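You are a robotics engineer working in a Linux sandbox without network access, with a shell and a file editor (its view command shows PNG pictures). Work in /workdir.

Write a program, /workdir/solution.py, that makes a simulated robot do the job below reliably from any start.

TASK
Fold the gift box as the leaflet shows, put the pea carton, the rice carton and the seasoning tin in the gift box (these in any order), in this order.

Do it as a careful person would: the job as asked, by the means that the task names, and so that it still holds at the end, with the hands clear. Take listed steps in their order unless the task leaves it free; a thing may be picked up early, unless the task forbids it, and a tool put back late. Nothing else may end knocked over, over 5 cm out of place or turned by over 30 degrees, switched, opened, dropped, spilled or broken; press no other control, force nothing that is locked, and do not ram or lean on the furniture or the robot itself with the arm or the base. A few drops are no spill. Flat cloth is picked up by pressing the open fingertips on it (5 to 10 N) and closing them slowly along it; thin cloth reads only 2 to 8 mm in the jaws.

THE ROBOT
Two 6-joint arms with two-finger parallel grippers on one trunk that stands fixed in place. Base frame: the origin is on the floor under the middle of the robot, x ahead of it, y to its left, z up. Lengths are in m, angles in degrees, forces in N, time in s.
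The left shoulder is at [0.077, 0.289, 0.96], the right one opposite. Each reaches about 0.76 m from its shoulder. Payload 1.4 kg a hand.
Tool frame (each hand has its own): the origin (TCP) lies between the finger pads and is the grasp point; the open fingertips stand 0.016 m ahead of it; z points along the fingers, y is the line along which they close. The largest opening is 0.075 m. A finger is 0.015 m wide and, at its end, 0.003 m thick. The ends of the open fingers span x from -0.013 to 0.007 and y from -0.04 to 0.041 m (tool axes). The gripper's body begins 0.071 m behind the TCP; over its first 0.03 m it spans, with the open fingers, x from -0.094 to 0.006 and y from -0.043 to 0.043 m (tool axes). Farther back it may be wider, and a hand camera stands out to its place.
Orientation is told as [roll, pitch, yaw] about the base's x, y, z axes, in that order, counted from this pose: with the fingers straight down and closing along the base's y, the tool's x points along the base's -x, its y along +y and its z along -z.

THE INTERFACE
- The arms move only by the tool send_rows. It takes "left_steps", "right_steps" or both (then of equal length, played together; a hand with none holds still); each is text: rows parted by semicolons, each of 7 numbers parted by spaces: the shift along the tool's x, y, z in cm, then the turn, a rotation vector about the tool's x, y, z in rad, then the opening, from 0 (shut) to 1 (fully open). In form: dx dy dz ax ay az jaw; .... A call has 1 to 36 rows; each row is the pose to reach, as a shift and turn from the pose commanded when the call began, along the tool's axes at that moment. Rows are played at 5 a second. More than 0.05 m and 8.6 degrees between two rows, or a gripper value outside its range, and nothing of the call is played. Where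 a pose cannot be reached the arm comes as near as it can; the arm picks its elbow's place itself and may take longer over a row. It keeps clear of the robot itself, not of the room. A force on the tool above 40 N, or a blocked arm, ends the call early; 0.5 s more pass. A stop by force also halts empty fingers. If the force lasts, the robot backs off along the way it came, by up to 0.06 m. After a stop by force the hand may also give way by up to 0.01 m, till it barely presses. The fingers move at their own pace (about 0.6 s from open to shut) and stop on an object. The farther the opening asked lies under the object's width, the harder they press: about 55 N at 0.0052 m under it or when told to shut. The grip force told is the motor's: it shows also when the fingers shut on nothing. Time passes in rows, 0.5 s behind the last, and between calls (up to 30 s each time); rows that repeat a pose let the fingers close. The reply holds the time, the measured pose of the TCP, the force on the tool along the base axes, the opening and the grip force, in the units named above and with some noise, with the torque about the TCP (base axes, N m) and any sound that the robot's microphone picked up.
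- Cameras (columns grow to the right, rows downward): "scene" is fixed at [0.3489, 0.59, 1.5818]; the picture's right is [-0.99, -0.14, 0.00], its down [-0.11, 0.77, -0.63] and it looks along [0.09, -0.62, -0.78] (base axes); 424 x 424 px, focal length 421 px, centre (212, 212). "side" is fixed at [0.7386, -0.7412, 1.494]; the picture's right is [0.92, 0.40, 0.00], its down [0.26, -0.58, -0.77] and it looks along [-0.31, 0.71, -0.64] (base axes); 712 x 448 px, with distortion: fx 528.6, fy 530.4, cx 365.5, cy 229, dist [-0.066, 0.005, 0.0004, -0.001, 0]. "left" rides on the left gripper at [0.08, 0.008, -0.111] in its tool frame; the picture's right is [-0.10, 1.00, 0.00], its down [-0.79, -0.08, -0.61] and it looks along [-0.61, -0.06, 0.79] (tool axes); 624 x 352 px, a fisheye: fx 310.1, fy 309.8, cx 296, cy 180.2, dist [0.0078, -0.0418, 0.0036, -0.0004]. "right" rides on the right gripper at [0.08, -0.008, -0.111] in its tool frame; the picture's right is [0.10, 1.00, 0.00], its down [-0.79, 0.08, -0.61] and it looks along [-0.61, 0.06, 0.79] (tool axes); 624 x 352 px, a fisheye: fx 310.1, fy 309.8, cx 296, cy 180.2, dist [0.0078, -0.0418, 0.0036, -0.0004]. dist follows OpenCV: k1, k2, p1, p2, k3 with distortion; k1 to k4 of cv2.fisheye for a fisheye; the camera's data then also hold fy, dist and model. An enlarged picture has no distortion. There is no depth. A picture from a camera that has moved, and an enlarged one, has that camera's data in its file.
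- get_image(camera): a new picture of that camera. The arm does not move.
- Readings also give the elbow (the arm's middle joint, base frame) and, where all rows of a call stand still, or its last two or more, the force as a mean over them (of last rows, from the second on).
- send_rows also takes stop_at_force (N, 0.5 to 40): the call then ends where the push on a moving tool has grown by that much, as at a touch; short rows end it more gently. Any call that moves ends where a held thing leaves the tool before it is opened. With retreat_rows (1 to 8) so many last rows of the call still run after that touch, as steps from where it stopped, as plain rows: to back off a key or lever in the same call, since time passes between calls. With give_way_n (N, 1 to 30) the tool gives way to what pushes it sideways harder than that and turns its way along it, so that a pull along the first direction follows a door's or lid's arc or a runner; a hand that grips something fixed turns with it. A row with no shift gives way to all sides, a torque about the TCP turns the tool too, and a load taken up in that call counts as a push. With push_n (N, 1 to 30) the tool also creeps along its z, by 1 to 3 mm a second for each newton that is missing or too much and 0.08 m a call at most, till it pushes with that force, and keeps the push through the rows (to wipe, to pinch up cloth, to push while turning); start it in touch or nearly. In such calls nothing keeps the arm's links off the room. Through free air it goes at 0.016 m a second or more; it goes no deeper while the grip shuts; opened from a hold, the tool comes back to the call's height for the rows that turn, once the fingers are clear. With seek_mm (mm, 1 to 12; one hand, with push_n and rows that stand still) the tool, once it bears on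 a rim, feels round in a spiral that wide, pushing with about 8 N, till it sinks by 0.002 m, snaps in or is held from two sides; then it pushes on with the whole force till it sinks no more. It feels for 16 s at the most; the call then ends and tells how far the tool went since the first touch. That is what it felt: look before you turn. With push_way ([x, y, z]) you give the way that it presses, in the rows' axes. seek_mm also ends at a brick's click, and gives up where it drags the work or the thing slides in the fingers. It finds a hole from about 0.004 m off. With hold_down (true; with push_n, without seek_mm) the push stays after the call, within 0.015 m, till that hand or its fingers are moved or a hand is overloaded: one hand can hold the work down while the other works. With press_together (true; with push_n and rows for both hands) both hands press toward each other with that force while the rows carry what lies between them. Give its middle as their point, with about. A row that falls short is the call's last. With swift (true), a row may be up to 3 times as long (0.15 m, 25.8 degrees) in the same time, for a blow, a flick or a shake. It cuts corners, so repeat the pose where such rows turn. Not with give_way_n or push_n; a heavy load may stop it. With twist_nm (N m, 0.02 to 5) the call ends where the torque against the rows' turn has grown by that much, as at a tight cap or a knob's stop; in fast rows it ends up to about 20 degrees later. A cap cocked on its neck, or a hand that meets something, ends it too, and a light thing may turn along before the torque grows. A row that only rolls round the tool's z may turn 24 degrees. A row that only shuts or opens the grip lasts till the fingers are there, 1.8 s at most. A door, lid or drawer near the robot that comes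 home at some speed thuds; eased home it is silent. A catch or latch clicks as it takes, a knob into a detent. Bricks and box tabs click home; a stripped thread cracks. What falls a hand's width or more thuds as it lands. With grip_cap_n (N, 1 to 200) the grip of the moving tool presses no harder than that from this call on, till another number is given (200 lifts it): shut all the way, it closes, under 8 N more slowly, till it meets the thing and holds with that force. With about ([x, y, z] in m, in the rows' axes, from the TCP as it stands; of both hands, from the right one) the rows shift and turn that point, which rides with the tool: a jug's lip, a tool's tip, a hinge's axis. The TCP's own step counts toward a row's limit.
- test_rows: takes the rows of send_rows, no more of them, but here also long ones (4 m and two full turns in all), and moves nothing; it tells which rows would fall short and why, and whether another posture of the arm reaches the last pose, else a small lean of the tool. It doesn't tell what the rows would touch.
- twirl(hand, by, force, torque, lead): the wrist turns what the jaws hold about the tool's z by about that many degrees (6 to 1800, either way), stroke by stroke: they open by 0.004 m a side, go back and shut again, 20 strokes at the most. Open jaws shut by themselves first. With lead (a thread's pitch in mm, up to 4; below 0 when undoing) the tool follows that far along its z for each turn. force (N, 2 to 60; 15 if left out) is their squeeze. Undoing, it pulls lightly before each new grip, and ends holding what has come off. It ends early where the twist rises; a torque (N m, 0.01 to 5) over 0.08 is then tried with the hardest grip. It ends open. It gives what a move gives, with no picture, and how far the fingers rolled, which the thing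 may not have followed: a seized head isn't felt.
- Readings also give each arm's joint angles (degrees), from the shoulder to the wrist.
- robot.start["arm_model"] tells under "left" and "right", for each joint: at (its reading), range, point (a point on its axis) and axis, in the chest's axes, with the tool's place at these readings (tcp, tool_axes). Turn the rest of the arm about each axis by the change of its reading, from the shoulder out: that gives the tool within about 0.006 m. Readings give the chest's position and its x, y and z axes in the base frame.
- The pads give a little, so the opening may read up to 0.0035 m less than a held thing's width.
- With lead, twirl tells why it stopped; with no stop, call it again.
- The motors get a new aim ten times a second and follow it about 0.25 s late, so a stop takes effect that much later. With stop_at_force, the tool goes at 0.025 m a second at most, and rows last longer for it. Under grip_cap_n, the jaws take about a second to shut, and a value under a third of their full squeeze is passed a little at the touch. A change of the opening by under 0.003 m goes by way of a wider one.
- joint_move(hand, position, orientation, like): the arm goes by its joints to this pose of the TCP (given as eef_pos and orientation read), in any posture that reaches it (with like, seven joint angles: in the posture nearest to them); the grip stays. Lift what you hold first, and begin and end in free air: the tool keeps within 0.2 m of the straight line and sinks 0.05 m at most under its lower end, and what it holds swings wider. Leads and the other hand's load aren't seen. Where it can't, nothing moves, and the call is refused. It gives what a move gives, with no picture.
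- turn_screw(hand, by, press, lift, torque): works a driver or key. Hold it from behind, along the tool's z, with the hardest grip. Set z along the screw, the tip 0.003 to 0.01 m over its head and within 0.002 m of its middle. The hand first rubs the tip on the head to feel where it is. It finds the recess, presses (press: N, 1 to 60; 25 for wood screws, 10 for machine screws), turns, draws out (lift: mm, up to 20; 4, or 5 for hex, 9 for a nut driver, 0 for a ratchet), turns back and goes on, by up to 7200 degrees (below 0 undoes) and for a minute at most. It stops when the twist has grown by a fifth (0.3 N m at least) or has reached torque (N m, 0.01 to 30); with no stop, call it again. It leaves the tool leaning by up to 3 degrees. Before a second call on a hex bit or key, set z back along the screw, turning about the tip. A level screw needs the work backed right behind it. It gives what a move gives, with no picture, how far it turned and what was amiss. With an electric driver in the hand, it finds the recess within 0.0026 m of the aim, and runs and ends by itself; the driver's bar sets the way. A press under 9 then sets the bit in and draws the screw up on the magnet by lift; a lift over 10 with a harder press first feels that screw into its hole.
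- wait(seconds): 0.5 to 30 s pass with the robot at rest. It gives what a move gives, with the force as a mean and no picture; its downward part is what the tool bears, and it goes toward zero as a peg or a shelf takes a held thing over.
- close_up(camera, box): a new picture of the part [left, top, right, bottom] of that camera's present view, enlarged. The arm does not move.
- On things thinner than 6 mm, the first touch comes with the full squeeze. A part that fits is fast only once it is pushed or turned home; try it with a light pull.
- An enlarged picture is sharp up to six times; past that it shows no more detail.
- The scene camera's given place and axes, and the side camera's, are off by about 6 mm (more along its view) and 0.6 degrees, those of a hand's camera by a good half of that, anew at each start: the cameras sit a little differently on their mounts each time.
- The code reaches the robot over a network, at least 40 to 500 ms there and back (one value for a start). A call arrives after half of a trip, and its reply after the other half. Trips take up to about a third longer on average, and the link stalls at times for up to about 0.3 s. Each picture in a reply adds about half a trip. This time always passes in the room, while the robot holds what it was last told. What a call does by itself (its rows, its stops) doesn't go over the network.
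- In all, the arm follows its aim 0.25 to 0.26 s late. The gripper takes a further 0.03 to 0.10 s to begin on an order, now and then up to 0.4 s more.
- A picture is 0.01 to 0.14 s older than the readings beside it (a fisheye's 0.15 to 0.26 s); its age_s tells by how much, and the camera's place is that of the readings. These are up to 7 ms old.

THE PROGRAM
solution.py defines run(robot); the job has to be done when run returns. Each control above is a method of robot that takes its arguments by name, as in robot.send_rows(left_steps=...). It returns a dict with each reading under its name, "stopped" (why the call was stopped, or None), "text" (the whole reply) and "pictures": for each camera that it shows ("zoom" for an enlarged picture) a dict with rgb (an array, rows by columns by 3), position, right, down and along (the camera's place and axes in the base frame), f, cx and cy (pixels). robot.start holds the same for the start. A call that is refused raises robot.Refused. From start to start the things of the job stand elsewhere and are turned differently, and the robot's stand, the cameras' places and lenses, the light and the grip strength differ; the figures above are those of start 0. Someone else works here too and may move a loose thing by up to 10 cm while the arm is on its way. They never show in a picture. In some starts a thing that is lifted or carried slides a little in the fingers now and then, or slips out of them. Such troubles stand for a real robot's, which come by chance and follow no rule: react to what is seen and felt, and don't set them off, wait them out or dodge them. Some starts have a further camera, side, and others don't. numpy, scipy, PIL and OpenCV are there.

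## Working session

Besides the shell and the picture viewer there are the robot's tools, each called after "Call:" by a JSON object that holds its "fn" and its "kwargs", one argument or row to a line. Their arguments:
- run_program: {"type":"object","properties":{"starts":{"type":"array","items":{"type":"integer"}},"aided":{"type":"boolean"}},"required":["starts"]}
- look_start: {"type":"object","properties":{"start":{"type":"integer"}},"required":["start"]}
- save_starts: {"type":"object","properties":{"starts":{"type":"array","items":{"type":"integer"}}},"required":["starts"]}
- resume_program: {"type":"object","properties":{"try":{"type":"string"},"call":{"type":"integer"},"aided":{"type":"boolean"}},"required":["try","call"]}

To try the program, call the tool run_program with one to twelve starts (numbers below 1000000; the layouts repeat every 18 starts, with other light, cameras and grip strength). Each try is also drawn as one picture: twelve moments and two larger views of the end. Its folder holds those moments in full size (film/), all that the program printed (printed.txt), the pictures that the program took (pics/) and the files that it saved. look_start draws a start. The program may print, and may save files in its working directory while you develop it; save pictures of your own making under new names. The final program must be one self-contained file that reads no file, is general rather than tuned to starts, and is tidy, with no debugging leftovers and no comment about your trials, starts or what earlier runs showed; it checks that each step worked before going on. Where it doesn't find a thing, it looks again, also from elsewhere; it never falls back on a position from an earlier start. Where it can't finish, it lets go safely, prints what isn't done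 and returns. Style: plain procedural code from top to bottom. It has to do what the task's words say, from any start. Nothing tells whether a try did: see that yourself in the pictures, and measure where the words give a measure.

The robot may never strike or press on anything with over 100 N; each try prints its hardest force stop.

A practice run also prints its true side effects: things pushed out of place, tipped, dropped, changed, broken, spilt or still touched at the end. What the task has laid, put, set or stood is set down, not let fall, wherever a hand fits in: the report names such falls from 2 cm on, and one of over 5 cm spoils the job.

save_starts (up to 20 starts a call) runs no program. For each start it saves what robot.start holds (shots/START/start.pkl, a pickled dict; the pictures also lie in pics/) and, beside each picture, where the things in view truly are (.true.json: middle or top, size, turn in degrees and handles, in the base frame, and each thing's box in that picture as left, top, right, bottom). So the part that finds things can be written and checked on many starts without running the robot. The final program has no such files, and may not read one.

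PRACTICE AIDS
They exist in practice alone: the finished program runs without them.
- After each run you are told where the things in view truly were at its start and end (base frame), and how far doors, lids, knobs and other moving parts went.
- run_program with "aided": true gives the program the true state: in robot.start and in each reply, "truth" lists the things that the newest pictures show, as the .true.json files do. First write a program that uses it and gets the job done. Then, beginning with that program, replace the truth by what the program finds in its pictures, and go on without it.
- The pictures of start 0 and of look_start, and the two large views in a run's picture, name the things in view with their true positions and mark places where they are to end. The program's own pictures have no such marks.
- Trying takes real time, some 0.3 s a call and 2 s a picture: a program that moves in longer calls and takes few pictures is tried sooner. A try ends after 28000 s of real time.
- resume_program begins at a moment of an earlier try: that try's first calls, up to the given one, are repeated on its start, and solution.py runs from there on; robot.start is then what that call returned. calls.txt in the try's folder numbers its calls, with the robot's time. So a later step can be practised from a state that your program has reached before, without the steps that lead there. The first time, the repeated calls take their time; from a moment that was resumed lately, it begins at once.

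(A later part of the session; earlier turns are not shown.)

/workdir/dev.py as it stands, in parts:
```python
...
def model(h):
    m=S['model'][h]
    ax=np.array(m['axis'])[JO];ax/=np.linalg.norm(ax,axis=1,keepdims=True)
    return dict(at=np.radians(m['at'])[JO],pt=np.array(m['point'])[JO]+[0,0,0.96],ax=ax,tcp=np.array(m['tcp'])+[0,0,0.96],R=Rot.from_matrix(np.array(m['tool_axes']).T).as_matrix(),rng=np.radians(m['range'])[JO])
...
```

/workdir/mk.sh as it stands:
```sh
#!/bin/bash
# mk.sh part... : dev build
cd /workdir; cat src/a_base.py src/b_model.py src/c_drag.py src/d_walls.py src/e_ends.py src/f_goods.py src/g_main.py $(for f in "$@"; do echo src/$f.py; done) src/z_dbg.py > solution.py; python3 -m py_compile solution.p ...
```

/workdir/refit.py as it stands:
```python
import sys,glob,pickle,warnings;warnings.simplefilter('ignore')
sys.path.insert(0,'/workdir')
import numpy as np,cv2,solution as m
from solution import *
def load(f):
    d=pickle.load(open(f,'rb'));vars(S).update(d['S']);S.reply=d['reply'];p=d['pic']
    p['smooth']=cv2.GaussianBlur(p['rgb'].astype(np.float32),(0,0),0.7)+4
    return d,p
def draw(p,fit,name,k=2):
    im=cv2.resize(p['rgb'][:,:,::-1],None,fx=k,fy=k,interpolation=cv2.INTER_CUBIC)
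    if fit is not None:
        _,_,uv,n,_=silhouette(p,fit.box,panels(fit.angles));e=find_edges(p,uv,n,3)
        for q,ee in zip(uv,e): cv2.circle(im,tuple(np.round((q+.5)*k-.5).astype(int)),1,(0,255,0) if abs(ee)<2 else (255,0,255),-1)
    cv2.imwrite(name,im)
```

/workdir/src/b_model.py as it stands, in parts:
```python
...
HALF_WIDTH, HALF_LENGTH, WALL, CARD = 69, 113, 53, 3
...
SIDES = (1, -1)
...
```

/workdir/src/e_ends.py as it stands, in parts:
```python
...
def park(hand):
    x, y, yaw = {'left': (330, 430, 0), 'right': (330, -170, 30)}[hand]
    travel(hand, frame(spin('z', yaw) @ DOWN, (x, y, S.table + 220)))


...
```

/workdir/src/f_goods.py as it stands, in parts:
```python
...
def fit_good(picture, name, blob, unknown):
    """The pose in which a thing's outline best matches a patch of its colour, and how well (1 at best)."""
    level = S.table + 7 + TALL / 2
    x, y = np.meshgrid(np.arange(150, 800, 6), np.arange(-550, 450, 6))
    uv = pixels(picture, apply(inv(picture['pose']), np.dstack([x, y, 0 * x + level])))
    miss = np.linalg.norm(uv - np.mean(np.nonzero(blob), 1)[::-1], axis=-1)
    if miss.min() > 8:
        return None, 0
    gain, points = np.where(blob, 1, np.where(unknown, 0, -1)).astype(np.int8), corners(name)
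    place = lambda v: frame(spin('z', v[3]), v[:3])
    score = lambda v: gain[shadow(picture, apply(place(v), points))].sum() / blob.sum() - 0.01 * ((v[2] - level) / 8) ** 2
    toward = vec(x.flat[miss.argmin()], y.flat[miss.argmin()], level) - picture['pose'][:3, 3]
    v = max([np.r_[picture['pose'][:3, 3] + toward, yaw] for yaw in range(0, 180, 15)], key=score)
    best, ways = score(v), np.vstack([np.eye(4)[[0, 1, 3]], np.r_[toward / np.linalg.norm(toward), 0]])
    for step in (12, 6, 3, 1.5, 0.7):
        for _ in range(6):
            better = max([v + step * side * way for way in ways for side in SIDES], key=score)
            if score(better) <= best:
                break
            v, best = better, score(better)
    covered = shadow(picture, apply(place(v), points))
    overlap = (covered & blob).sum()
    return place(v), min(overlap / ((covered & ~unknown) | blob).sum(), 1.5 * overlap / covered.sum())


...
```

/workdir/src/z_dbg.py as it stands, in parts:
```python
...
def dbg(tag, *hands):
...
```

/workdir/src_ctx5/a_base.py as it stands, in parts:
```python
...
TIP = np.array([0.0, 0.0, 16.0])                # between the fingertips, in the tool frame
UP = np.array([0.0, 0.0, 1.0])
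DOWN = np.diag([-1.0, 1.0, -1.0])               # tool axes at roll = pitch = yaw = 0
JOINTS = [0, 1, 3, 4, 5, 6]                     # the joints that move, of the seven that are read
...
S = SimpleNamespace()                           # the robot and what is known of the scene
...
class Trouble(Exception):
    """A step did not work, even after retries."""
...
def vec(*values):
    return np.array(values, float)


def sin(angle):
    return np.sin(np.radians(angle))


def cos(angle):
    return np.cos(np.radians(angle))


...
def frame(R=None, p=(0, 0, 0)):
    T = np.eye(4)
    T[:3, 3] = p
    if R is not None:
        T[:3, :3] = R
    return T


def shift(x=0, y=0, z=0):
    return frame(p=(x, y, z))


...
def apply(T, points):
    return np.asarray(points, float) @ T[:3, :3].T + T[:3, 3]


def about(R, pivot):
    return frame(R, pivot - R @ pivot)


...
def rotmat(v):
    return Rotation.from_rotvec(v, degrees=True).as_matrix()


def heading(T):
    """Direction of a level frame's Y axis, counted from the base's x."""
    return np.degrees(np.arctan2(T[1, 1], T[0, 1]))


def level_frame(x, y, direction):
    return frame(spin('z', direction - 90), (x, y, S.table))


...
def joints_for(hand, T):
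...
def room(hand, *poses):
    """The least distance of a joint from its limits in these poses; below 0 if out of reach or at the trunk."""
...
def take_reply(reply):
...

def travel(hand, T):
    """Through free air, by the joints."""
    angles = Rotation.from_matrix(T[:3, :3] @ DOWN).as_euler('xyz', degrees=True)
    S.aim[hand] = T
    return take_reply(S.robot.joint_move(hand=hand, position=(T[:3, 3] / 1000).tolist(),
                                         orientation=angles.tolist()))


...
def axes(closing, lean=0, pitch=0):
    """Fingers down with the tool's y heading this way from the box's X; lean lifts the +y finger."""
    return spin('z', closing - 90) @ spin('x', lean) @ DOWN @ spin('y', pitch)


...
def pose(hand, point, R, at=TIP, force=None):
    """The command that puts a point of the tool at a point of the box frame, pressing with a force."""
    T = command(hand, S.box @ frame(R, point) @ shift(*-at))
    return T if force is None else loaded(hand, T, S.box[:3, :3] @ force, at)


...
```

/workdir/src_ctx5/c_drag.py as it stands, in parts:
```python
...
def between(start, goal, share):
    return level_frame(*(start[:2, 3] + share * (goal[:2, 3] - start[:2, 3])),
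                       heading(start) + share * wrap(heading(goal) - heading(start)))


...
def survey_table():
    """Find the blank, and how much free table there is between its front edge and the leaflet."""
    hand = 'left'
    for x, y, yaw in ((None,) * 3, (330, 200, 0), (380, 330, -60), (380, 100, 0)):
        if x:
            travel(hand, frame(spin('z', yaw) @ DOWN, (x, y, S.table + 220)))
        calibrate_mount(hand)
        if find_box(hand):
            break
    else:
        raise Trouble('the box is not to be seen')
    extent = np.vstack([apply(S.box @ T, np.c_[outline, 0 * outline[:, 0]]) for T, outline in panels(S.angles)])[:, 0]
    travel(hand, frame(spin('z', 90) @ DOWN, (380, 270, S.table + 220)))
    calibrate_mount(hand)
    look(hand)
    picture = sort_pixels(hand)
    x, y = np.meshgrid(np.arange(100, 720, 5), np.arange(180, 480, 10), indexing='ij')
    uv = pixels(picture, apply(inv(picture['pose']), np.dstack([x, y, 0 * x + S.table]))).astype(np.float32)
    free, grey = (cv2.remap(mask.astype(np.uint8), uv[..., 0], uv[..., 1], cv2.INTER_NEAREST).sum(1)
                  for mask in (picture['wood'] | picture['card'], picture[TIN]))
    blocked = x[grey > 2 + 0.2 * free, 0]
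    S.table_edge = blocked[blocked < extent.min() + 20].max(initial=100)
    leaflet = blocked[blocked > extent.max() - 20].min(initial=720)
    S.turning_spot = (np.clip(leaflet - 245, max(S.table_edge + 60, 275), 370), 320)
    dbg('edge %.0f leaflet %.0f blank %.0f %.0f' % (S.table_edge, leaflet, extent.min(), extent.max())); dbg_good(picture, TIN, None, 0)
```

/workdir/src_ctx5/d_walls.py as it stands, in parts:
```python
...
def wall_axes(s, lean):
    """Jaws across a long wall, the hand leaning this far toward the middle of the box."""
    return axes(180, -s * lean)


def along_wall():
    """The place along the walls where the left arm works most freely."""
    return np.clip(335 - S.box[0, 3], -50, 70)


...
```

```bash
cd /workdir; for d in runs/044*; do echo $d; stat -c '%y' $d/log.txt $d/fit001.pkl | cut -c12-19 | tr '\n' ' '; echo; sed 's/ | box.*//' $d/log.txt | cut -c1-170; tail -3 $d/printed.txt; done
```

```text
runs/044_start1
18:57:11 18:56:41 
   0 mount left [-0.6  0.8  1.6] [ 0.   1.1 -0.1 -1.1]
   0 fit1 168/0.000 d[ 1.3  2.5  0.6  0.5  0.4 -2.4] sd[1.7 3.6 1.3] 
   2 fit2 98/0.000 d[-3.6  3.6 -2.  -0.3 -0.2  0.5] sd[4.5 3.2 2.9] 
   2 edge 135 leaflet 540 blank 177 557
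   2 good3 seas match 0.00
   2 mount right [-1.4 -0.7 -0. ] [-0.   0.3  0.  -0.3]
   5 good4 seas match 0.63 at [642.7 -85.4 772.7] yaw 0 err [167.7 263.6   0.7] 8
   5 good5 rice match 0.96 at [ 556.6 -233.7  767.5] yaw 85 err [23.6  6.3 -4.5] 3
   5 good6 pea  match 0.98 at [ 468.  -224.8  766. ] yaw 82 err [18.   4.2 -6. ] 0
   6 good7 seas match 0.95 at [ 498.5 -356.6  760.4] yaw -1 err [ 23.5  -7.6 -11.6] 7
   8 bench [345. 235.]
   8 TROUBLE raise_wall: it found no way there; nothing moved | l tip [ 91.6  89.4 204.4] lean -0.2 F [0. 1. 0.] o74.9 g0 | r tip [-220.1 -226.8  204.1] lean 0.1 F [ 2. -
  15 TROUBLE raise_wall: it found no way there; nothing moved | l tip [150.8 246.4 204.5] lean 0.1 F [ 0. -1. -0.] o74.9 g0 | r tip [-220.  -227.2  203.3] lean 0.1 F [-1.
  25 TROUBLE raise_wall: it found no way there; nothing moved | l tip [148.  246.2 205.9] lean -0.1 F [-0. -1. -1.] o74.9 g0 | r tip [-219.9 -226.6  203. ] lean 0.1 F [ 0
  35 GAVE UP it found no way there; nothing moved
runs/044_start11
18:58:13 18:56:41 
   0 mount left [-2.1  2.3 -1.7] [ 0.  -0.3 -0.   0.3]
   0 fit1 210/0.000 d[ 3.3 -2.5 -0.9  0.3  2.3 -1.6] sd[1.1 1.9 1.6] 
   2 fit2 118/0.000 d[-0.2 -3.4 -1.8 -1.2  0.2  0.6] sd[3.  3.5 2. ] 
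   2 edge 235 leaflet 705 blank 312 595
   2 good3 seas match 0.00
   2 mount right [ 2.3 -2.1  0.5] [ 0.  -0.4  0.   0.4]
   4 good4 rice match 0.99 at [ 440.1 -234.4  759.4] yaw -3 err [ -7.9  -6.4 -12.6] -1
   4 good5 pea  match 0.89 at [ 431.6 -315.3  767.2] yaw -182 err [-13.4  -3.3  -4.8] 0
   4 good6 seas match 0.42 at [192.6 139.3 775. ] yaw -18 err [-369.4  413.3    3. ] 74
   6 good7 seas match 0.05 at [ 531.4 -409.   770.3] yaw 2 err [ -30.6 -135.    -1.7] -86
   8 good8 seas match 0.96 at [ 566.6 -271.3  756. ] yaw 2 err [  4.6   2.7 -16. ] -86
   9 bench [345. 235.]
  11 fit9 204/0.000 d[-1.2  3.4  0.8 -0.2 -0.4 -1. ] sd[0.3 0.7 1.1] 
  17 land2 | l tip [-93.7 127.4   3. ] lean -0.4 F [-0. -0. 19.] o74.9 g0
  19 drag | l tip [-104.6  114.2    3.1] lean -2.0 F [-3. -7. 18.] o74.5 g0
  21 drag | l tip [-101.7  122.5    0.3] lean -0.6 F [-3. -8. 20.] o74.5 g0
  23 drag | l tip [-104.2  125.     2.1] lean -0.2 F [-6. -2. 19.] o74.5 g0
  28 fit10 142/0.000 d[ 16.5 -12.4   2.1  -0.1   0.1  11.1] sd[2.2 2.6 0.4] 
  30 fit11 118/0.000 d[-0.9 -0.5  0.2  0.1  0.7  1.1] sd[4.4 2.  2.9] w+ 1~4(0) w- 0~2(0)
  36 land2 | l tip [ 90.7 -47.7   2.2] lean 2.4 F [-1. -1. 26.] o74.9 g0
  42 pinch | l tip [ 89.8 -47.6   1.3] lean 2.5 F [ 0. -1. 26.] o68.3 g14
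  44    tilt | l tip [ 80.7 -45.1  21.9] lean -37.5 F [ 5. -2. 27.] o59.7 g7
  49 fit12 115/0.000 d[ 0.5  0.1  2.5  1.  -0.1 -0.7] sd[5.2 2.  2.5] w+ 20~4(21) w- 0~2(0)
  49 TROUBLE raise_wall: it found no way there; nothing moved | l tip [ 58.4 -51.8  89.3] lean -1.2 F [-1. -2. -1.] o74.9 g0 | r tip [ 456.2 -149.3  203.9] lean 0.3 F [ 0
  59 fit13 119/0.000 d[-1.9 -1.6 -2.1 -0.8 -0.2  0.9] sd[5.2 2.  2.5] w+ 20~4(21) w- 0~2(0)
  59 TROUBLE raise_wall: it found no way there; nothing moved | l tip [ 58.3 -45.3 100.5] lean 0.4 F [-0.  1. -1.] o74.9 g0 | r tip [ 453.1 -155.2  203.1] lean 0.1 F [-0.
  69 fit14 118/0.000 d[ 0.9  0.7  0.5 -0.2 -0.1 -0.3] sd[5.2 1.9 2.5] w+ 21~4(21) w- 0~2(0)
  69 TROUBLE raise_wall: it found no way there; nothing moved | l tip [ 61.  -45.9  97.5] lean -0.2 F [-0.  0.  1.] o74.9 g0 | r tip [ 454.6 -153.2  203.3] lean 0.1 F [-0
  78 GAVE UP it found no way there; nothing moved
runs/044_start7
18:58:22 18:56:41 
   0 mount left [ 0.4  1.1 -1.8] [ 0.1  0.3 -0.1 -0.3]
   0 fit1 197/0.000 d[ 2.3  3.3  0.   0.   0.6 -1.7] sd[1.4 1.9 1.9] 
   2 fit2 90/0.000 d[ 5.   3.8 -1.3  0.3  0.4  1.8] sd[4.2 3.7 3.7] 
   2 edge 285 leaflet 720 blank 282 611
   2 good3 seas match 0.00
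   2 mount right [-1.3 -0.1  0.3] [-0.  -0.1 -0.   0.1]
   4 good4 seas match 0.49 at [ 568.7 -256.3  759.1] yaw 6 err [ -8.3  -4.3 -12.9] -88
   4 good5 rice match 0.96 at [ 450.  -223.9  762.1] yaw 3 err [-8.  -4.9 -9.9] -1
   4 good6 pea  match 0.68 at [ 459.5 -311.   758.2] yaw -176 err [ -4.5  -9.  -13.8] 0
   5 good7 seas match 0.81 at [255.6 118.8 772.1] yaw 0 err [-321.4  370.8    0.1] 86
   5 good8 pea  match 0.88 at [ 466.8 -314.7  759. ] yaw 4 err [  2.8 -12.7 -13. ] 0
   7 bench [355. 295.]
   8 fit9 204/0.000 d[-11.7  -3.1  -1.   -0.6  -0.4  -4.3] sd[0.4 0.6 1.1] 
  14 land2 | l tip [-95.  128.2   3.2] lean -0.1 F [ 1.  1. 20.] o74.9 g0
  16 drag | l tip [-94.6 117.    3.8] lean -1.5 F [ 1. -9. 20.] o74.2 g0
  18 drag | l tip [-89.7 112.1   3.5] lean -3.3 F [ 5. -8. 22.] o74.2 g0
  20 drag | l tip [-86.3 111.8   3.4] lean -3.6 F [ 6. -6. 22.] o74.2 g0
  24 fit10 136/0.000 d[ -9.3 -24.2  -3.3  -0.3   0.6   7.8] sd[2.7 3.2 0.5] 
  25 fit11 130/0.000 d[ 5.7 -3.6  2.2 -0.3 -0.3 -0.2] sd[3.2 3.9 0.5] 
  26 fit12 120/0.000 d[-3.5 -0.7  0.1  0.1 -0.3  1.3] sd[3.9 2.  2.6] w+ 1~3(0) w- 0~2(-0)
  33 land2 | l tip [ 90.2 -27.8   1.9] lean 2.6 F [-0. -0. 25.] o74.9 g0
  38 pinch | l tip [ 88.5 -27.    1.8] lean 2.8 F [ 1. -1. 25.] o65.4 g12
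  40    tilt | l tip [ 78.9 -26.4  21.4] lean -36.9 F [ 4.  0. 26.] o58.2 g7
  45 fit13 115/0.000 d[-1.6  3.   5.   2.8 -0.6 -2.3] sd[4.7 2.  2.3] w+ 19~4(20) w- 1~2(0)
  45 TROUBLE raise_wall: it found no way there; nothing moved | l tip [ 62.9 -26.2  86.8] lean -2.7 F [-1. -1. -1.] o75.0 g0 | r tip [457.6 -84.2 203.6] lean 0.1 F [-1.  
  54 fit14 134/0.000 d[-1.1 -8.3 -6.2 -2.3  0.4  0.9] sd[3.4 1.8 1.9] w+ 19~3(20) w- -0~2(0)
  54 TROUBLE raise_wall: it found no way there; nothing moved | l tip [ 52.3 -22.4 104. ] lean 1.4 F [-0. -0.  1.] o75.0 g0 | r tip [448.4 -89.3 203.5] lean 0.1 F [-1.  1
  64 fit15 86/0.000 d[10.8  4.1  0.5  0.5  0.2 -3.5] sd[1.5 2.6 1.6] 
  71 land2 | l tip [ 96.2 127.2   2.6] lean -0.2 F [-0.  0. 19.] o75.0 g0
  72 drag | l tip [112.4 130.4   2.7] lean 0.7 F [ 8.  3. 21.] o74.6 g0
  77 fit16 129/0.000 d[ -9.7 -23.9  -0.9  -0.4   1.    6.3] sd[3.4 4.  0.5] 
  79 fit17 111/0.000 d[ 0.7 -7.6  1.6  0.1 -0.7  1.9] sd[4.2 2.2 2.1] w+ 18~4(16) w- 0~2(0)
  79 TROUBLE raise_wall: it found no way there; nothing moved | l tip [ 49.8 -25.8  96.3] lean 0.1 F [ 0. -0. -1.] o75.0 g0 | r tip [449.1 -96.  203.5] lean 0.1 F [ 0.  1
  87 GAVE UP it found no way there; nothing moved
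```

```bash
cd /workdir; tail -4 runs/044_start11/moves.txt | cut -c1-250; grep -n "refus" -i runs/044_start11/calls.txt | head -3; cat > t14.py <<'E'
from refit import *
d,p=load('runs/044_start11/fit013.pkl'); 
fit=d['fit']; S.box=level_frame(*fit.box[:2,3],heading(fit.box)); print(S.box[:2,3],heading(S.box))
s=1;angle=20;depth=16;first=45
hinge = vec(s * HALF_WIDTH, along_wall(), CARD / 2)
on_wall = lambda a, r: hinge + r * vec(s * cos(a), 0, sin(a))
edge, R, at = on_wall(angle, WALL), wall_axes(s, first - 90), TIP + vec(0, -s * 7, -depth)
for T in (pose('left', edge, R, at + UP * 60),pose('left', edge, R, at)):
    print(T[:3,3],room('left',T),joints_for('left',T), apply(T, [(80, 0, -111), (-44, 0, -131)]))
print(np.array(S.model['left']['range'])[JOINTS].tolist(), S.reply['left_joint angles'])
d,p=load('runs/044_start1/fit002.pkl'); 
fit=d['fit']; S.box=level_frame(*fit.box[:2,3],heading(fit.box)); print(S.box[:2,3],heading(S.box))
start=S.box; goal=level_frame(295,320,180)
for s in SIDES:
  for e in SIDES:
    for c in (90,-90):
        g=(vec(95 * s, 128 * e, CARD), axes(c))
        Ts=[between(start, goal, share) @ frame(g[1], g[0] + TIP) for share in (0, 0.5, 1)]
        print(s,e,c,[round(room('left',T)) for T in Ts],Ts[0][:3,3],Ts[2][:3,3], round(room('left',shift(z=100)@Ts[0])))
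E
python3 t14.py; grep -n "at \[" runs/033_start14/moves.txt | sed -n 1,12p | cut -c1-220
```

```text
 73.9 l at [328.4 333.6 816.5] rpy [-45.    2.4  13.1] aim-at [ 24.8 -96.4  36.7] rot [43.3  9.4 -2.3] F [-1.6 -1.1  1. ] M [0.02, 0.02, 0.0] o74.9 g0 q [-29.  35. 113.  50.  48. -22.]
 75.3 l at [314.2 401.7 884.4] rpy [-45.6   2.7  13.3] aim-at [  40.6 -163.5   68.8] rot [43.9  9.4 -2.6] F [-0.3 -0.9 -0.5] M [0.02, -0.01, 0.0] o74.9 g0 q [-40.  34.  97.  76.  51. -35.]
 76.1 l at [314.4 402.2 885.5] rpy [-45.6   2.6  13.3] aim-at [  40.4 -164.    67.7] rot [43.9  9.5 -2.6] F [ 0.5  0.4 -0.8] M [0.02, -0.03, 0.0] o74.9 g0 q [-40.  34.  97.  76.  51. -35.]
 77.2 l at [330.5 430.3 959.6] rpy [ 0.  -0.2 -0.2] aim-at [-0.5 -0.3  0.4] rot [0.  0.2 0.2] F [1.4 1.1 0.2] M [0.0, 0.01, -0.02] o74.9 g0 q [-22.  15.  92.  73.  90. -23.]
[379.5 304. ] 12.379213816985024
[370.1 141.8 808.3] -10.24846818994206 [ 34.5  70.1  49.5  98.2 117.6  55.3] [[312.6  48.1 889.7]
 [437.3  60.9 897.9]]
[361.  183.2 765.9] 5.863234125316524 [ 30.6  66.1  67.9  82.1 119.9  51.9] [[303.5  89.5 847.3]
 [428.2 102.3 855.4]]
[[-148.0, 173.0], [-88.0, 118.0], [2.0, 175.0], [-88.0, 88.0], [2.0, 178.0], [-118.0, 118.0]] [8.5, 22.5, 0.0, 107.0, 52.5, 89.4, 20.2]
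[363.1 144.9] 128.0810266749964
1 1 90 [57, 33, -63] [358.9 304.2 759. ] [167. 415. 759.] 38
1 1 -90 [-19, -9, -63] [358.9 304.2 759. ] [167. 415. 759.] -19
1 -1 90 [21, 42, 50] [516.8 102.7 759. ] [423. 415. 759.] -99
1 -1 -90 [4, 13, 17] [516.8 102.7 759. ] [423. 415. 759.] 4
-1 1 90 [-34, -43, -63] [209.4 187.  759. ] [167. 225. 759.] -34
-1 1 -90 [-55, -77, -63] [209.4 187.  759. ] [167. 225. 759.] -55
-1 -1 90 [40, 29, 23] [367.3 -14.5 759. ] [423. 225. 759.] 24
-1 -1 -90 [27, 40, 46] [367.3 -14.5 759. ] [423. 225. 759.] 26
1: 64.0 l at [344.2 270.4 844.8] rpy [-3.  -1.6 10.5] aim-at [ 0.1 -0.4  2.7] rot [ 0.2  0.1 -0.1] F [ 0.3 -0.1 -1.1] M [0.0, -0.01, 0.0] o75.1 g0 q [  2.  18. 116.  44.  88.  13.]
2: 64.0 r at [ 250.4 -349.8  979.7] rpy [ 0.2 -0.1  0. ] aim-at [-0.4 -0.2  0.3] rot [-0.2  0.1 -0. ] F [ 0.1 -1.   0.9] M [-0.01, -0.01, -0.01] o75.1 g0 q [-12.  -7. 111.  76.  90. -12.]
3: 65.8 l at [361.8 174.4 807. ] rpy [41.7 -1.  10.7] aim-at [ 0.3  0.5 -1.4] rot [ 0.5 -0.2 -0.2] F [-3.4  1.5  0.2] M [-0.04, 0.0, 0.0] o75.1 g0 q [ 32.  56.  74.  81. 120.  51.]
4: 66.8 l at [356.8 197.4 779.3] rpy [42.2 -0.9 10.8] aim-at [1.  1.2 2.2] rot [ 0.  -0.4 -0.3] F [ 2.7 -1.6 -0.7] M [0.04, 0.03, 0.01] o30.2 g0 q [ 30.  56.  81.  73. 121.  49.]
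5: 67.7 l at [356.6 198.8 780.9] rpy [42.3 -1.1 10.5] aim-at [2.  0.7 2.4] rot [-0.1 -0.5 -0.3] F [ 2.2 -1.6 -2. ] M [0.01, 0.0, 0.02] o30.2 g0 q [ 30.  56.  82.  72. 122.  49.]
6: 69.1 l at [352.1 216.2 761.9] rpy [42.4 -1.1 10.4] aim-at [2.3 0.4 1.3] rot [-0.2 -0.2  0.1] F [ 0.1 -1.1  1. ] M [0.0, 0.04, 0.01] o30.2 g0 q [ 28.  56.  87.  66. 122.  47.]
7: 71.2 l at [351.2 228.4 782.3] rpy [43.7 -1.1 10. ] aim-at [ 1.8 -3.7 -2.4] rot [-1.5 -0.4  0.4] F [ 0.3 -0.6  0.5] M [0.19, -0.05, 0.01] o2.0 g52 q [ 27.  52.  88.  68. 124.  46.]
8: 76.5 l at [345.2 314.9 769.5] rpy [-63.3  -3.6  10.2] aim-at [ -6.7  28.4 -75.3] rot [15.3 -6.3 -8.4] F [-0.1  0.9 24.6] M [0.44, -0.19, 0.25] o3.2 g52 q [-30.  54. 104.  52.  32. -39.]
9: 84.2 l at [344.5 317.5 765.2] rpy [-62.8  -3.6  10.2] aim-at [ -6.   25.8 -71. ] rot [14.8 -6.3 -8.5] F [-0.6  2.5 21.1] M [0.11, 0.04, 0.13] o2.3 g52 q [-30.  54. 104.  52.  32. -39.]
10: 87.7 l at [350.  255.9 799. ] rpy [-1.2 -2.3 10.7] aim-at [-4.6  3.4 -7.9] rot [ 1.7  1.6 -0.2] F [-1.2 -0.9  3.1] M [-0.11, -0.02, -0.01] o2.0 g52 q [  6.  24. 118.  34.  90.  17.]
11: 89.1 l at [350.2 255.4 799.5] rpy [-1.4 -2.3 10.7] aim-at [-4.8  3.9 -8.4] rot [ 1.9  1.6 -0.2] F [ 0.7 -1.3 -0.2] M [0.0, 0.0, 0.04] o29.9 g0 q [  6.  24. 118.  35.  89.  17.]
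12: 90.4 l at [346.  256.7 846.3] rpy [-1.1 -2.  10.9] aim-at [ 2.  -0.5  3.1] rot [-0.2 -0.4 -0.2] F [ 0.9  0.  -0.1] M [0.01, -0.03, -0.01] o29.9 g0 q [  6.  18. 115.  45.  90.  17.]
```

```bash
cd /workdir && python3 - <<'E'
s=open('src/a_base.py').read()
s=s.replace('''def travel(hand, T):
    """Through free air, by the joints."""
    angles = Rotation.from_matrix(T[:3, :3] @ DOWN).as_euler('xyz', degrees=True)
    S.aim[hand] = T
    return take_reply(S.robot.joint_move(hand=hand, position=(T[:3, 3] / 1000).tolist(),
                                         orientation=angles.tolist()))
''','''def travel(hand, goal):
    """Through free air, by the joints. The hand leans about its fingertips where the pose is out of reach."""
    leans = [vec(x, y, 0) for x in range(-30, 31, 10) for y in range(-30, 31, 10)]
    for lean in sorted(leans, key=np.linalg.norm):
        T = about(rotmat(lean), apply(goal, TIP)) @ goal
        if room(hand, T) > 1:
            angles = Rotation.from_matrix(T[:3, :3] @ DOWN).as_euler('xyz', degrees=True)
            try:
                reply = S.robot.joint_move(hand=hand, position=(T[:3, 3] / 1000).tolist(), orientation=angles.tolist())
            except S.robot.Refused:
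                dbg('refused %s %s %s room %.0f' % (hand, T[:3, 3], angles, room(hand, T)))
                continue
            if lean.any(): dbg('leaned %s %s' % (lean, T[:3, 3]))  # dbg
            S.aim[hand] = T
            return take_reply(reply)
    raise Trouble('the %s hand cannot get where it should' % hand)
''')
open('src/a_base.py','w').write(s)
E
./mk.sh x4; cat > t14.py <<'E'
from refit import *
import time
d,p=load('runs/044_start11/fit013.pkl'); S.tilt['left']=np.eye(3); S.height_error['left']=0
def rooms(s,peak):
    angle=20;depth=16;first=45;radius=WALL-depth
    hinge = vec(s * HALF_WIDTH, along_wall(), CARD / 2)
    on_wall = lambda a, r: hinge + r * vec(s * cos(a), 0, sin(a))
    edge, R, at = on_wall(angle, WALL), wall_axes(s, first - 90), TIP + vec(0, -s * 7, -depth)
    bent = lambda a: pose('left', on_wall(a, radius), wall_axes(s, a - 90))
    return [round(room('left',T)) for T in (pose('left', edge, R, at+UP*26),pose('left', edge, R, at),bent(90),bent(peak))]
t0=time.process_time()
for x in (275,330,375):
  for y in (270,300,330):
    row=[]
    for h in (-15,0,15):
        S.box=level_frame(x,y,h); row.append('%-18s%-18s'%(rooms(1,152),rooms(-1,140)))
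    print(x,y,' | '.join(row))
print(time.process_time()-t0)
E
python3 t14.py
```

```text
275 270 [20, 26, 53, 25]  [10, 16, 51, 40]   | [9, 15, 51, 30]   [21, 27, 53, 37]   | [-1, 5, 51, 27]   [21, 26, 51, 27]  
275 300 [21, 26, 53, 18]  [5, 11, 51, 39]    | [15, 21, 52, 32]  [15, 21, 52, 41]   | [5, 11, 51, 28]   [21, 26, 53, 32]  
275 330 [21, 26, 51, 13]  [-1, 5, 51, 38]    | [21, 27, 53, 24]  [9, 15, 51, 40]    | [10, 16, 51, 30]  [20, 26, 53, 38]  
330 270 [23, 28, 53, 21]  [7, 13, 51, 39]    | [9, 15, 51, 30]   [21, 27, 53, 37]   | [-5, 2, 50, 26]   [23, 28, 50, 24]  
330 300 [23, 28, 52, 15]  [1, 8, 51, 38]     | [15, 21, 52, 32]  [15, 21, 52, 41]   | [1, 8, 51, 28]    [23, 28, 52, 30]  
330 330 [23, 28, 50, 10]  [-5, 2, 50, 38]    | [21, 27, 53, 24]  [9, 15, 51, 40]    | [7, 13, 51, 29]   [23, 28, 53, 35]  
375 270 [25, 29, 53, 19]  [5, 11, 51, 39]    | [9, 15, 51, 30]   [21, 27, 53, 37]   | [-8, -1, 50, 26]  [25, 29, 50, 22]  
375 300 [25, 29, 52, 13]  [-1, 5, 50, 38]    | [15, 21, 52, 32]  [15, 21, 52, 41]   | [-1, 5, 50, 27]   [25, 29, 52, 27]  
375 330 [25, 29, 50, 8]   [-9, -1, 50, 38]   | [21, 27, 53, 24]  [9, 15, 51, 40]    | [5, 11, 51, 29]   [25, 29, 53, 33]  
0.518126259
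```

```bash
cd /workdir && python3 - <<'E'
s=open('src/c_drag.py').read()
s=s.replace("S.turning_spot = (np.clip(leaflet - 245, max(S.table_edge + 60, 275), 370), 320)","S.turning_spot = (max(min(leaflet - 245, 330), S.table_edge + 60, 275), 305)")
open('src/c_drag.py','w').write(s)
s=open('src/d_walls.py').read()
s=s.replace("np.clip(335 - S.box[0, 3], -50, 70)","np.clip(max(325, S.table_edge + 45) - S.box[0, 3], -50, 70)")
open('src/d_walls.py','w').write(s)
s=open('src/e_ends.py').read()
s=s.replace("'right': (330, -170, 30)}","'right': (320, -300, 0)}")
open('src/e_ends.py','w').write(s)
s=open('src/f_goods.py').read()
s=s.replace("x, y = np.meshgrid(np.arange(150, 800, 6), np.arange(-550, 450, 6))","x, y = np.meshgrid(np.arange(S.table_edge + 15, 800, 6), np.arange(-550, 450, 6))")
open('src/f_goods.py','w').write(s)
E
./mk.sh x4; cat > lg.sh <<'E'
#!/bin/bash
# lg.sh dir [from] [to] : compact log
awk -v a=${2:-0} -v b=${3:-99999} '($1+0>=a && $1+0<=b && $1!="!!") {p=1} ($1!="!!" && ($1+0<a || $1+0>b)) {p=0} p' $1/log.txt | sed -E 's/ sd\[[^]]*\]//; s/  +/ /g; s/\[ /[/g; s/ \]/]/g; s/([0-9])\.([] ])/\1\2/g; s/ lean -?[01]\.[0-9]//g' | cut -c1-${W:-230}
E
chmod +x lg.sh
```

```text
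(no output)
```

Call:
{"fn": "run_program", "kwargs": {
  "starts": [1,7,11],
  "aided": true
}}

```text
start 1: the program ran to its end; ended at 331 s after 229 calls; force stops 0; side effects: none; picture: runs/045_start1/film.png
truly, at the start (base frame, m): gift box middle [0.365, 0.141, 0.741], turned -52.0 degrees; pea carton middle [0.45, -0.229, 0.772], turned 82.0 degrees; gift box inside top [0.368, 0.144, 0.743], turned -52.0 degrees; rice carton middle [0.533, -0.24, 0.772], turned 82.0 degrees; seasoning tin middle [0.475, -0.349, 0.772], turned -8.0 degrees; gift box front wall middle [0.289, 0.083, 0.741], turned to 0.0 degrees (shut 90.0, open 0.0); gift box right front ear middle [0.376, -0.028, 0.741], turned to 0.0 degrees (shut 90.0, open 0.0); gift box left front ear middle [0.204, 0.195, 0.741], turned to 0.0 degrees (shut 90.0, open 0.0); gift box right outer wall middle [0.45, 0.03, 0.741], turned to 0.0 degrees (shut 90.0, open 0.0); gift box left outer wall middle [0.28, 0.252, 0.741], turned to 0.0 degrees (shut 90.0, open 0.0); gift box back wall middle [0.441, 0.199, 0.741], turned to 0.0 degrees (shut 90.0, open 0.0); gift box right wall top middle [0.469, 0.006, 0.741], turned to 0.0 degrees (shut 90.0, open 0.0); gift box left wall top middle [0.261, 0.276, 0.741], turned to 0.0 degrees (shut 90.0, open 0.0); gift box right inner wall middle [0.487, -0.017, 0.741], turned to 0.0 degrees (shut 90.0, open 0.0); gift box right back ear middle [0.526, 0.087, 0.741], turned to 0.0 degrees (shut 90.0, open 0.0); gift box left inner wall middle [0.243, 0.299, 0.741], turned to 0.0 degrees (shut 90.0, open 0.0)
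truly, at the end (base frame, m): gift box middle [0.354, 0.246, 0.741], turned -87.0 degrees; pea carton middle [0.45, -0.229, 0.772], turned 82.0 degrees; gift box inside top [0.358, 0.246, 0.743], turned -87.0 degrees; rice carton middle [0.533, -0.24, 0.772], turned 82.0 degrees; seasoning tin middle [0.475, -0.349, 0.772], turned -8.0 degrees; gift box left front ear middle [0.309, 0.361, 0.768], turned to 77.0 degrees (shut 90.0, open 0.0); gift box left back ear middle [0.392, 0.364, 0.771], turned to 77.1 degrees (shut 90.0, open 0.0); gift box left inner wall middle [0.345, 0.445, 0.742], turned to -0.1 degrees (shut 90.0, open 0.0); gift box left wall top middle [0.346, 0.416, 0.742], turned to -0.2 degrees (shut 90.0, open 0.0); gift box left outer wall middle [0.348, 0.386, 0.742], turned to 0.2 degrees (shut 90.0, open 0.0); maple board middle [0.485, -0.282, 0.745], turned -8.0 degrees; gift box front wall middle [0.284, 0.243, 0.768], turned to 88.3 degrees (shut 90.0, open 0.0); gift box back wall middle [0.427, 0.249, 0.768], turned to 80.5 degrees (shut 90.0, open 0.0); gift box right front ear middle [0.283, 0.103, 0.767], turned to -13.9 degrees (shut 90.0, open 0.0); gift box right back ear middle [0.434, 0.109, 0.766], turned to -1.0 degrees (shut 90.0, open 0.0); gift box right outer wall middle [0.36, 0.106, 0.742], turned to 0.1 degrees (shut 90.0, open 0.0)
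truly, parts that move: gift box front wall turns from 90 (shut) to 0 (open) degrees: 0 at the start, 0 to 149.1 on the way, 88.3 at the end; gift box right front ear turns from 90 (shut) to 0 (open) degrees: 0 at the start, -30.8 to 0.3 on the way, -13.9 at the end; gift box left front ear turns from 90 (shut) to 0 (open) degrees: 0 at the start, -30.8 to 141.8 on the way, 77 at the end; gift box right outer wall turns from 90 (shut) to 0 (open) degrees: 0 at the start, 0 to 0.6 on the way, 0.1 at the end; gift box left outer wall turns from 90 (shut) to 0 (open) degrees: 0 at the start, 0 to 0.3 on the way, 0.2 at the end; gift box back wall turns from 90 (shut) to 0 (open) degrees: 0 at the start, 0 to 138.2 on the way, 80.5 at the end; gift box right wall top turns from 90 (shut) to 0 (open) degrees: 0 at the start, 0 to 0.2 on the way, 0 at the end; gift box left wall top turns from 90 (shut) to 0 (open) degrees: 0 at the start, -0.3 to 0 on the way, -0.2 at the end

start 7: the program ran to its end; ended at 314 s after 226 calls; force stops 0; side effects: none; picture: runs/045_start7/film.png
truly, at the start (base frame, m): gift box middle [0.446, 0.097, 0.741], turned 69.0 degrees; pea carton middle [0.464, -0.302, 0.772], turned -176.0 degrees; gift box inside top [0.442, 0.098, 0.743], turned 69.0 degrees; rice carton middle [0.458, -0.219, 0.772], turned -176.0 degrees; seasoning tin middle [0.577, -0.252, 0.772], turned 94.0 degrees; gift box left back ear middle [0.307, 0.0, 0.741], turned to 0.0 degrees (shut 90.0, open 0.0); gift box back wall middle [0.357, 0.132, 0.741], turned to 0.0 degrees (shut 90.0, open 0.0); gift box left outer wall middle [0.395, -0.034, 0.741], turned to 0.0 degrees (shut 90.0, open 0.0); gift box left wall top middle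 [0.384, -0.061, 0.741], turned to 0.0 degrees (shut 90.0, open 0.0); gift box left inner wall middle [0.374, -0.089, 0.741], turned to 0.0 degrees (shut 90.0, open 0.0); gift box right back ear middle [0.409, 0.262, 0.741], turned to 0.0 degrees (shut 90.0, open 0.0); gift box left front ear middle [0.483, -0.069, 0.741], turned to 0.0 degrees (shut 90.0, open 0.0); gift box front wall middle [0.535, 0.062, 0.741], turned to 0.0 degrees (shut 90.0, open 0.0); gift box right outer wall middle [0.497, 0.227, 0.741], turned to 0.0 degrees (shut 90.0, open 0.0); gift box right wall top middle [0.508, 0.255, 0.741], turned to 0.0 degrees (shut 90.0, open 0.0); gift box right inner wall middle [0.519, 0.282, 0.741], turned to 0.0 degrees (shut 90.0, open 0.0)
truly, at the end (base frame, m): gift box middle [0.368, 0.232, 0.741], turned -96.0 degrees; pea carton middle [0.464, -0.302, 0.772], turned -176.0 degrees; gift box inside top [0.372, 0.231, 0.743], turned -96.0 degrees; rice carton middle [0.458, -0.219, 0.772], turned -176.0 degrees; seasoning tin middle [0.577, -0.252, 0.772], turned 94.0 degrees; gift box left front ear middle [0.341, 0.349, 0.768], turned to 82.3 degrees (shut 90.0, open 0.0); gift box left inner wall middle [0.389, 0.43, 0.742], turned to -0.0 degrees (shut 90.0, open 0.0); gift box left wall top middle [0.386, 0.401, 0.742], turned to -0.0 degrees (shut 90.0, open 0.0); gift box left back ear middle [0.425, 0.344, 0.772], turned to 74.6 degrees (shut 90.0, open 0.0); gift box left outer wall middle [0.383, 0.371, 0.742], turned to 0.2 degrees (shut 90.0, open 0.0); gift box front wall middle [0.298, 0.239, 0.768], turned to 87.5 degrees (shut 90.0, open 0.0); maple board middle [0.509, -0.257, 0.745], turned 94.0 degrees; gift box back wall middle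 [0.442, 0.224, 0.768], turned to 78.6 degrees (shut 90.0, open 0.0); gift box right front ear middle [0.277, 0.101, 0.766], turned to -12.4 degrees (shut 90.0, open 0.0); gift box right inner wall middle [0.347, 0.034, 0.742], turned to -0.1 degrees (shut 90.0, open 0.0); gift box right outer wall middle [0.353, 0.092, 0.742], turned to 0.2 degrees (shut 90.0, open 0.0)
truly, parts that move: gift box left back ear turns from 90 (shut) to 0 (open) degrees: 0 at the start, -1.5 to 140.3 on the way, 74.6 at the end; gift box back wall turns from 90 (shut) to 0 (open) degrees: 0 at the start, -0.1 to 135.7 on the way, 78.6 at the end; gift box left outer wall turns from 90 (shut) to 0 (open) degrees: 0 at the start, -2.1 to 0.2 on the way, 0.2 at the end; gift box left wall top turns from 90 (shut) to 0 (open) degrees: 0 at the start, 0 to 0 on the way, -0 at the end; gift box left inner wall turns from 90 (shut) to 0 (open) degrees: 0 at the start, 0 to 0 on the way, -0 at the end; gift box right back ear turns from 90 (shut) to 0 (open) degrees: 0 at the start, -1.7 to 0.3 on the way, -1.1 at the end; gift box left front ear turns from 90 (shut) to 0 (open) degrees: 0 at the start, -27.8 to 152.6 on the way, 82.3 at the end; gift box front wall turns from 90 (shut) to 0 (open) degrees: 0 at the start, 0 to 148.3 on the way, 87.5 at the end

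start 11: the program ran to its end; ended at 345 s after 243 calls; force stops 0; side effects: none; picture: runs/045_start11/film.png
truly, at the start (base frame, m): gift box middle [0.455, 0.202, 0.741], turned -99.0 degrees; pea carton middle [0.445, -0.312, 0.772], turned 178.0 degrees; gift box inside top [0.459, 0.201, 0.743], turned -99.0 degrees; rice carton middle [0.448, -0.228, 0.772], turned 178.0 degrees; seasoning tin middle [0.562, -0.274, 0.772], turned 88.0 degrees; gift box right front ear middle [0.34, 0.077, 0.741], turned to 0.0 degrees (shut 90.0, open 0.0); gift box front wall middle [0.36, 0.216, 0.741], turned to 0.0 degrees (shut 90.0, open 0.0); gift box right outer wall middle [0.433, 0.063, 0.741], turned to 0.0 degrees (shut 90.0, open 0.0); gift box right wall top middle [0.429, 0.034, 0.741], turned to 0.0 degrees (shut 90.0, open 0.0); gift box right inner wall middle [0.424, 0.005, 0.741], turned to 0.0 degrees (shut 90.0, open 0.0); gift box left front ear middle [0.383, 0.355, 0.741], turned to 0.0 degrees (shut 90.0, open 0.0); gift box right back ear middle [0.527, 0.048, 0.741], turned to 0.0 degrees (shut 90.0, open 0.0); gift box back wall middle [0.549, 0.187, 0.741], turned to 0.0 degrees (shut 90.0, open 0.0); gift box left outer wall middle [0.476, 0.34, 0.741], turned to 0.0 degrees (shut 90.0, open 0.0); gift box left wall top middle [0.48, 0.37, 0.741], turned to 0.0 degrees (shut 90.0, open 0.0); maple board middle [0.494, -0.272, 0.745], turned 88.0 degrees
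truly, at the end (base frame, m): gift box middle [0.369, 0.225, 0.741], turned 86.0 degrees; pea carton middle [0.445, -0.312, 0.772], turned 178.0 degrees; gift box inside top [0.365, 0.225, 0.743], turned 86.0 degrees; rice carton middle [0.448, -0.228, 0.772], turned 178.0 degrees; seasoning tin middle [0.562, -0.274, 0.772], turned 88.0 degrees; gift box right back ear middle [0.338, 0.343, 0.767], turned to 78.7 degrees (shut 90.0, open 0.0); gift box right inner wall middle [0.384, 0.423, 0.742], turned to 0.1 degrees (shut 90.0, open 0.0); gift box right wall top middle [0.381, 0.394, 0.742], turned to 0.0 degrees (shut 90.0, open 0.0); gift box right front ear middle [0.422, 0.338, 0.772], turned to 77.5 degrees (shut 90.0, open 0.0); gift box right outer wall middle [0.379, 0.364, 0.742], turned to 0.0 degrees (shut 90.0, open 0.0); maple board middle [0.494, -0.272, 0.745], turned 88.0 degrees; gift box back wall middle [0.3, 0.229, 0.768], turned to 89.0 degrees (shut 90.0, open 0.0); gift box front wall middle [0.443, 0.219, 0.768], turned to 79.5 degrees (shut 90.0, open 0.0); gift box left inner wall middle [0.355, 0.026, 0.742], turned to -0.0 degrees (shut 90.0, open 0.0); gift box left back ear middle [0.279, 0.092, 0.767], turned to -20.7 degrees (shut 90.0, open 0.0); gift box left outer wall middle [0.359, 0.085, 0.742], turned to 0.2 degrees (shut 90.0, open 0.0)
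truly, parts that move: gift box right front ear turns from 90 (shut) to 0 (open) degrees: 0 at the start, -2.5 to 146.4 on the way, 77.5 at the end; gift box front wall turns from 90 (shut) to 0 (open) degrees: 0 at the start, 0 to 136.5 on the way, 79.5 at the end; gift box right outer wall turns from 90 (shut) to 0 (open) degrees: 0 at the start, -1.9 to 0.3 on the way, 0 at the end; gift box right wall top turns from 90 (shut) to 0 (open) degrees: 0 at the start, -0.1 to 0 on the way, 0 at the end; gift box right inner wall turns from 90 (shut) to 0 (open) degrees: 0 at the start, 0 to 0.1 on the way, 0.1 at the end; gift box left front ear turns from 90 (shut) to 0 (open) degrees: 0 at the start, -2.5 to 0.2 on the way, -1.1 at the end; gift box right back ear turns from 90 (shut) to 0 (open) degrees: 0 at the start, -43.5 to 147 on the way, 78.7 at the end; gift box back wall turns from 90 (shut) to 0 (open) degrees: 0 at the start, 0 to 152.2 on the way, 89 at the end
```

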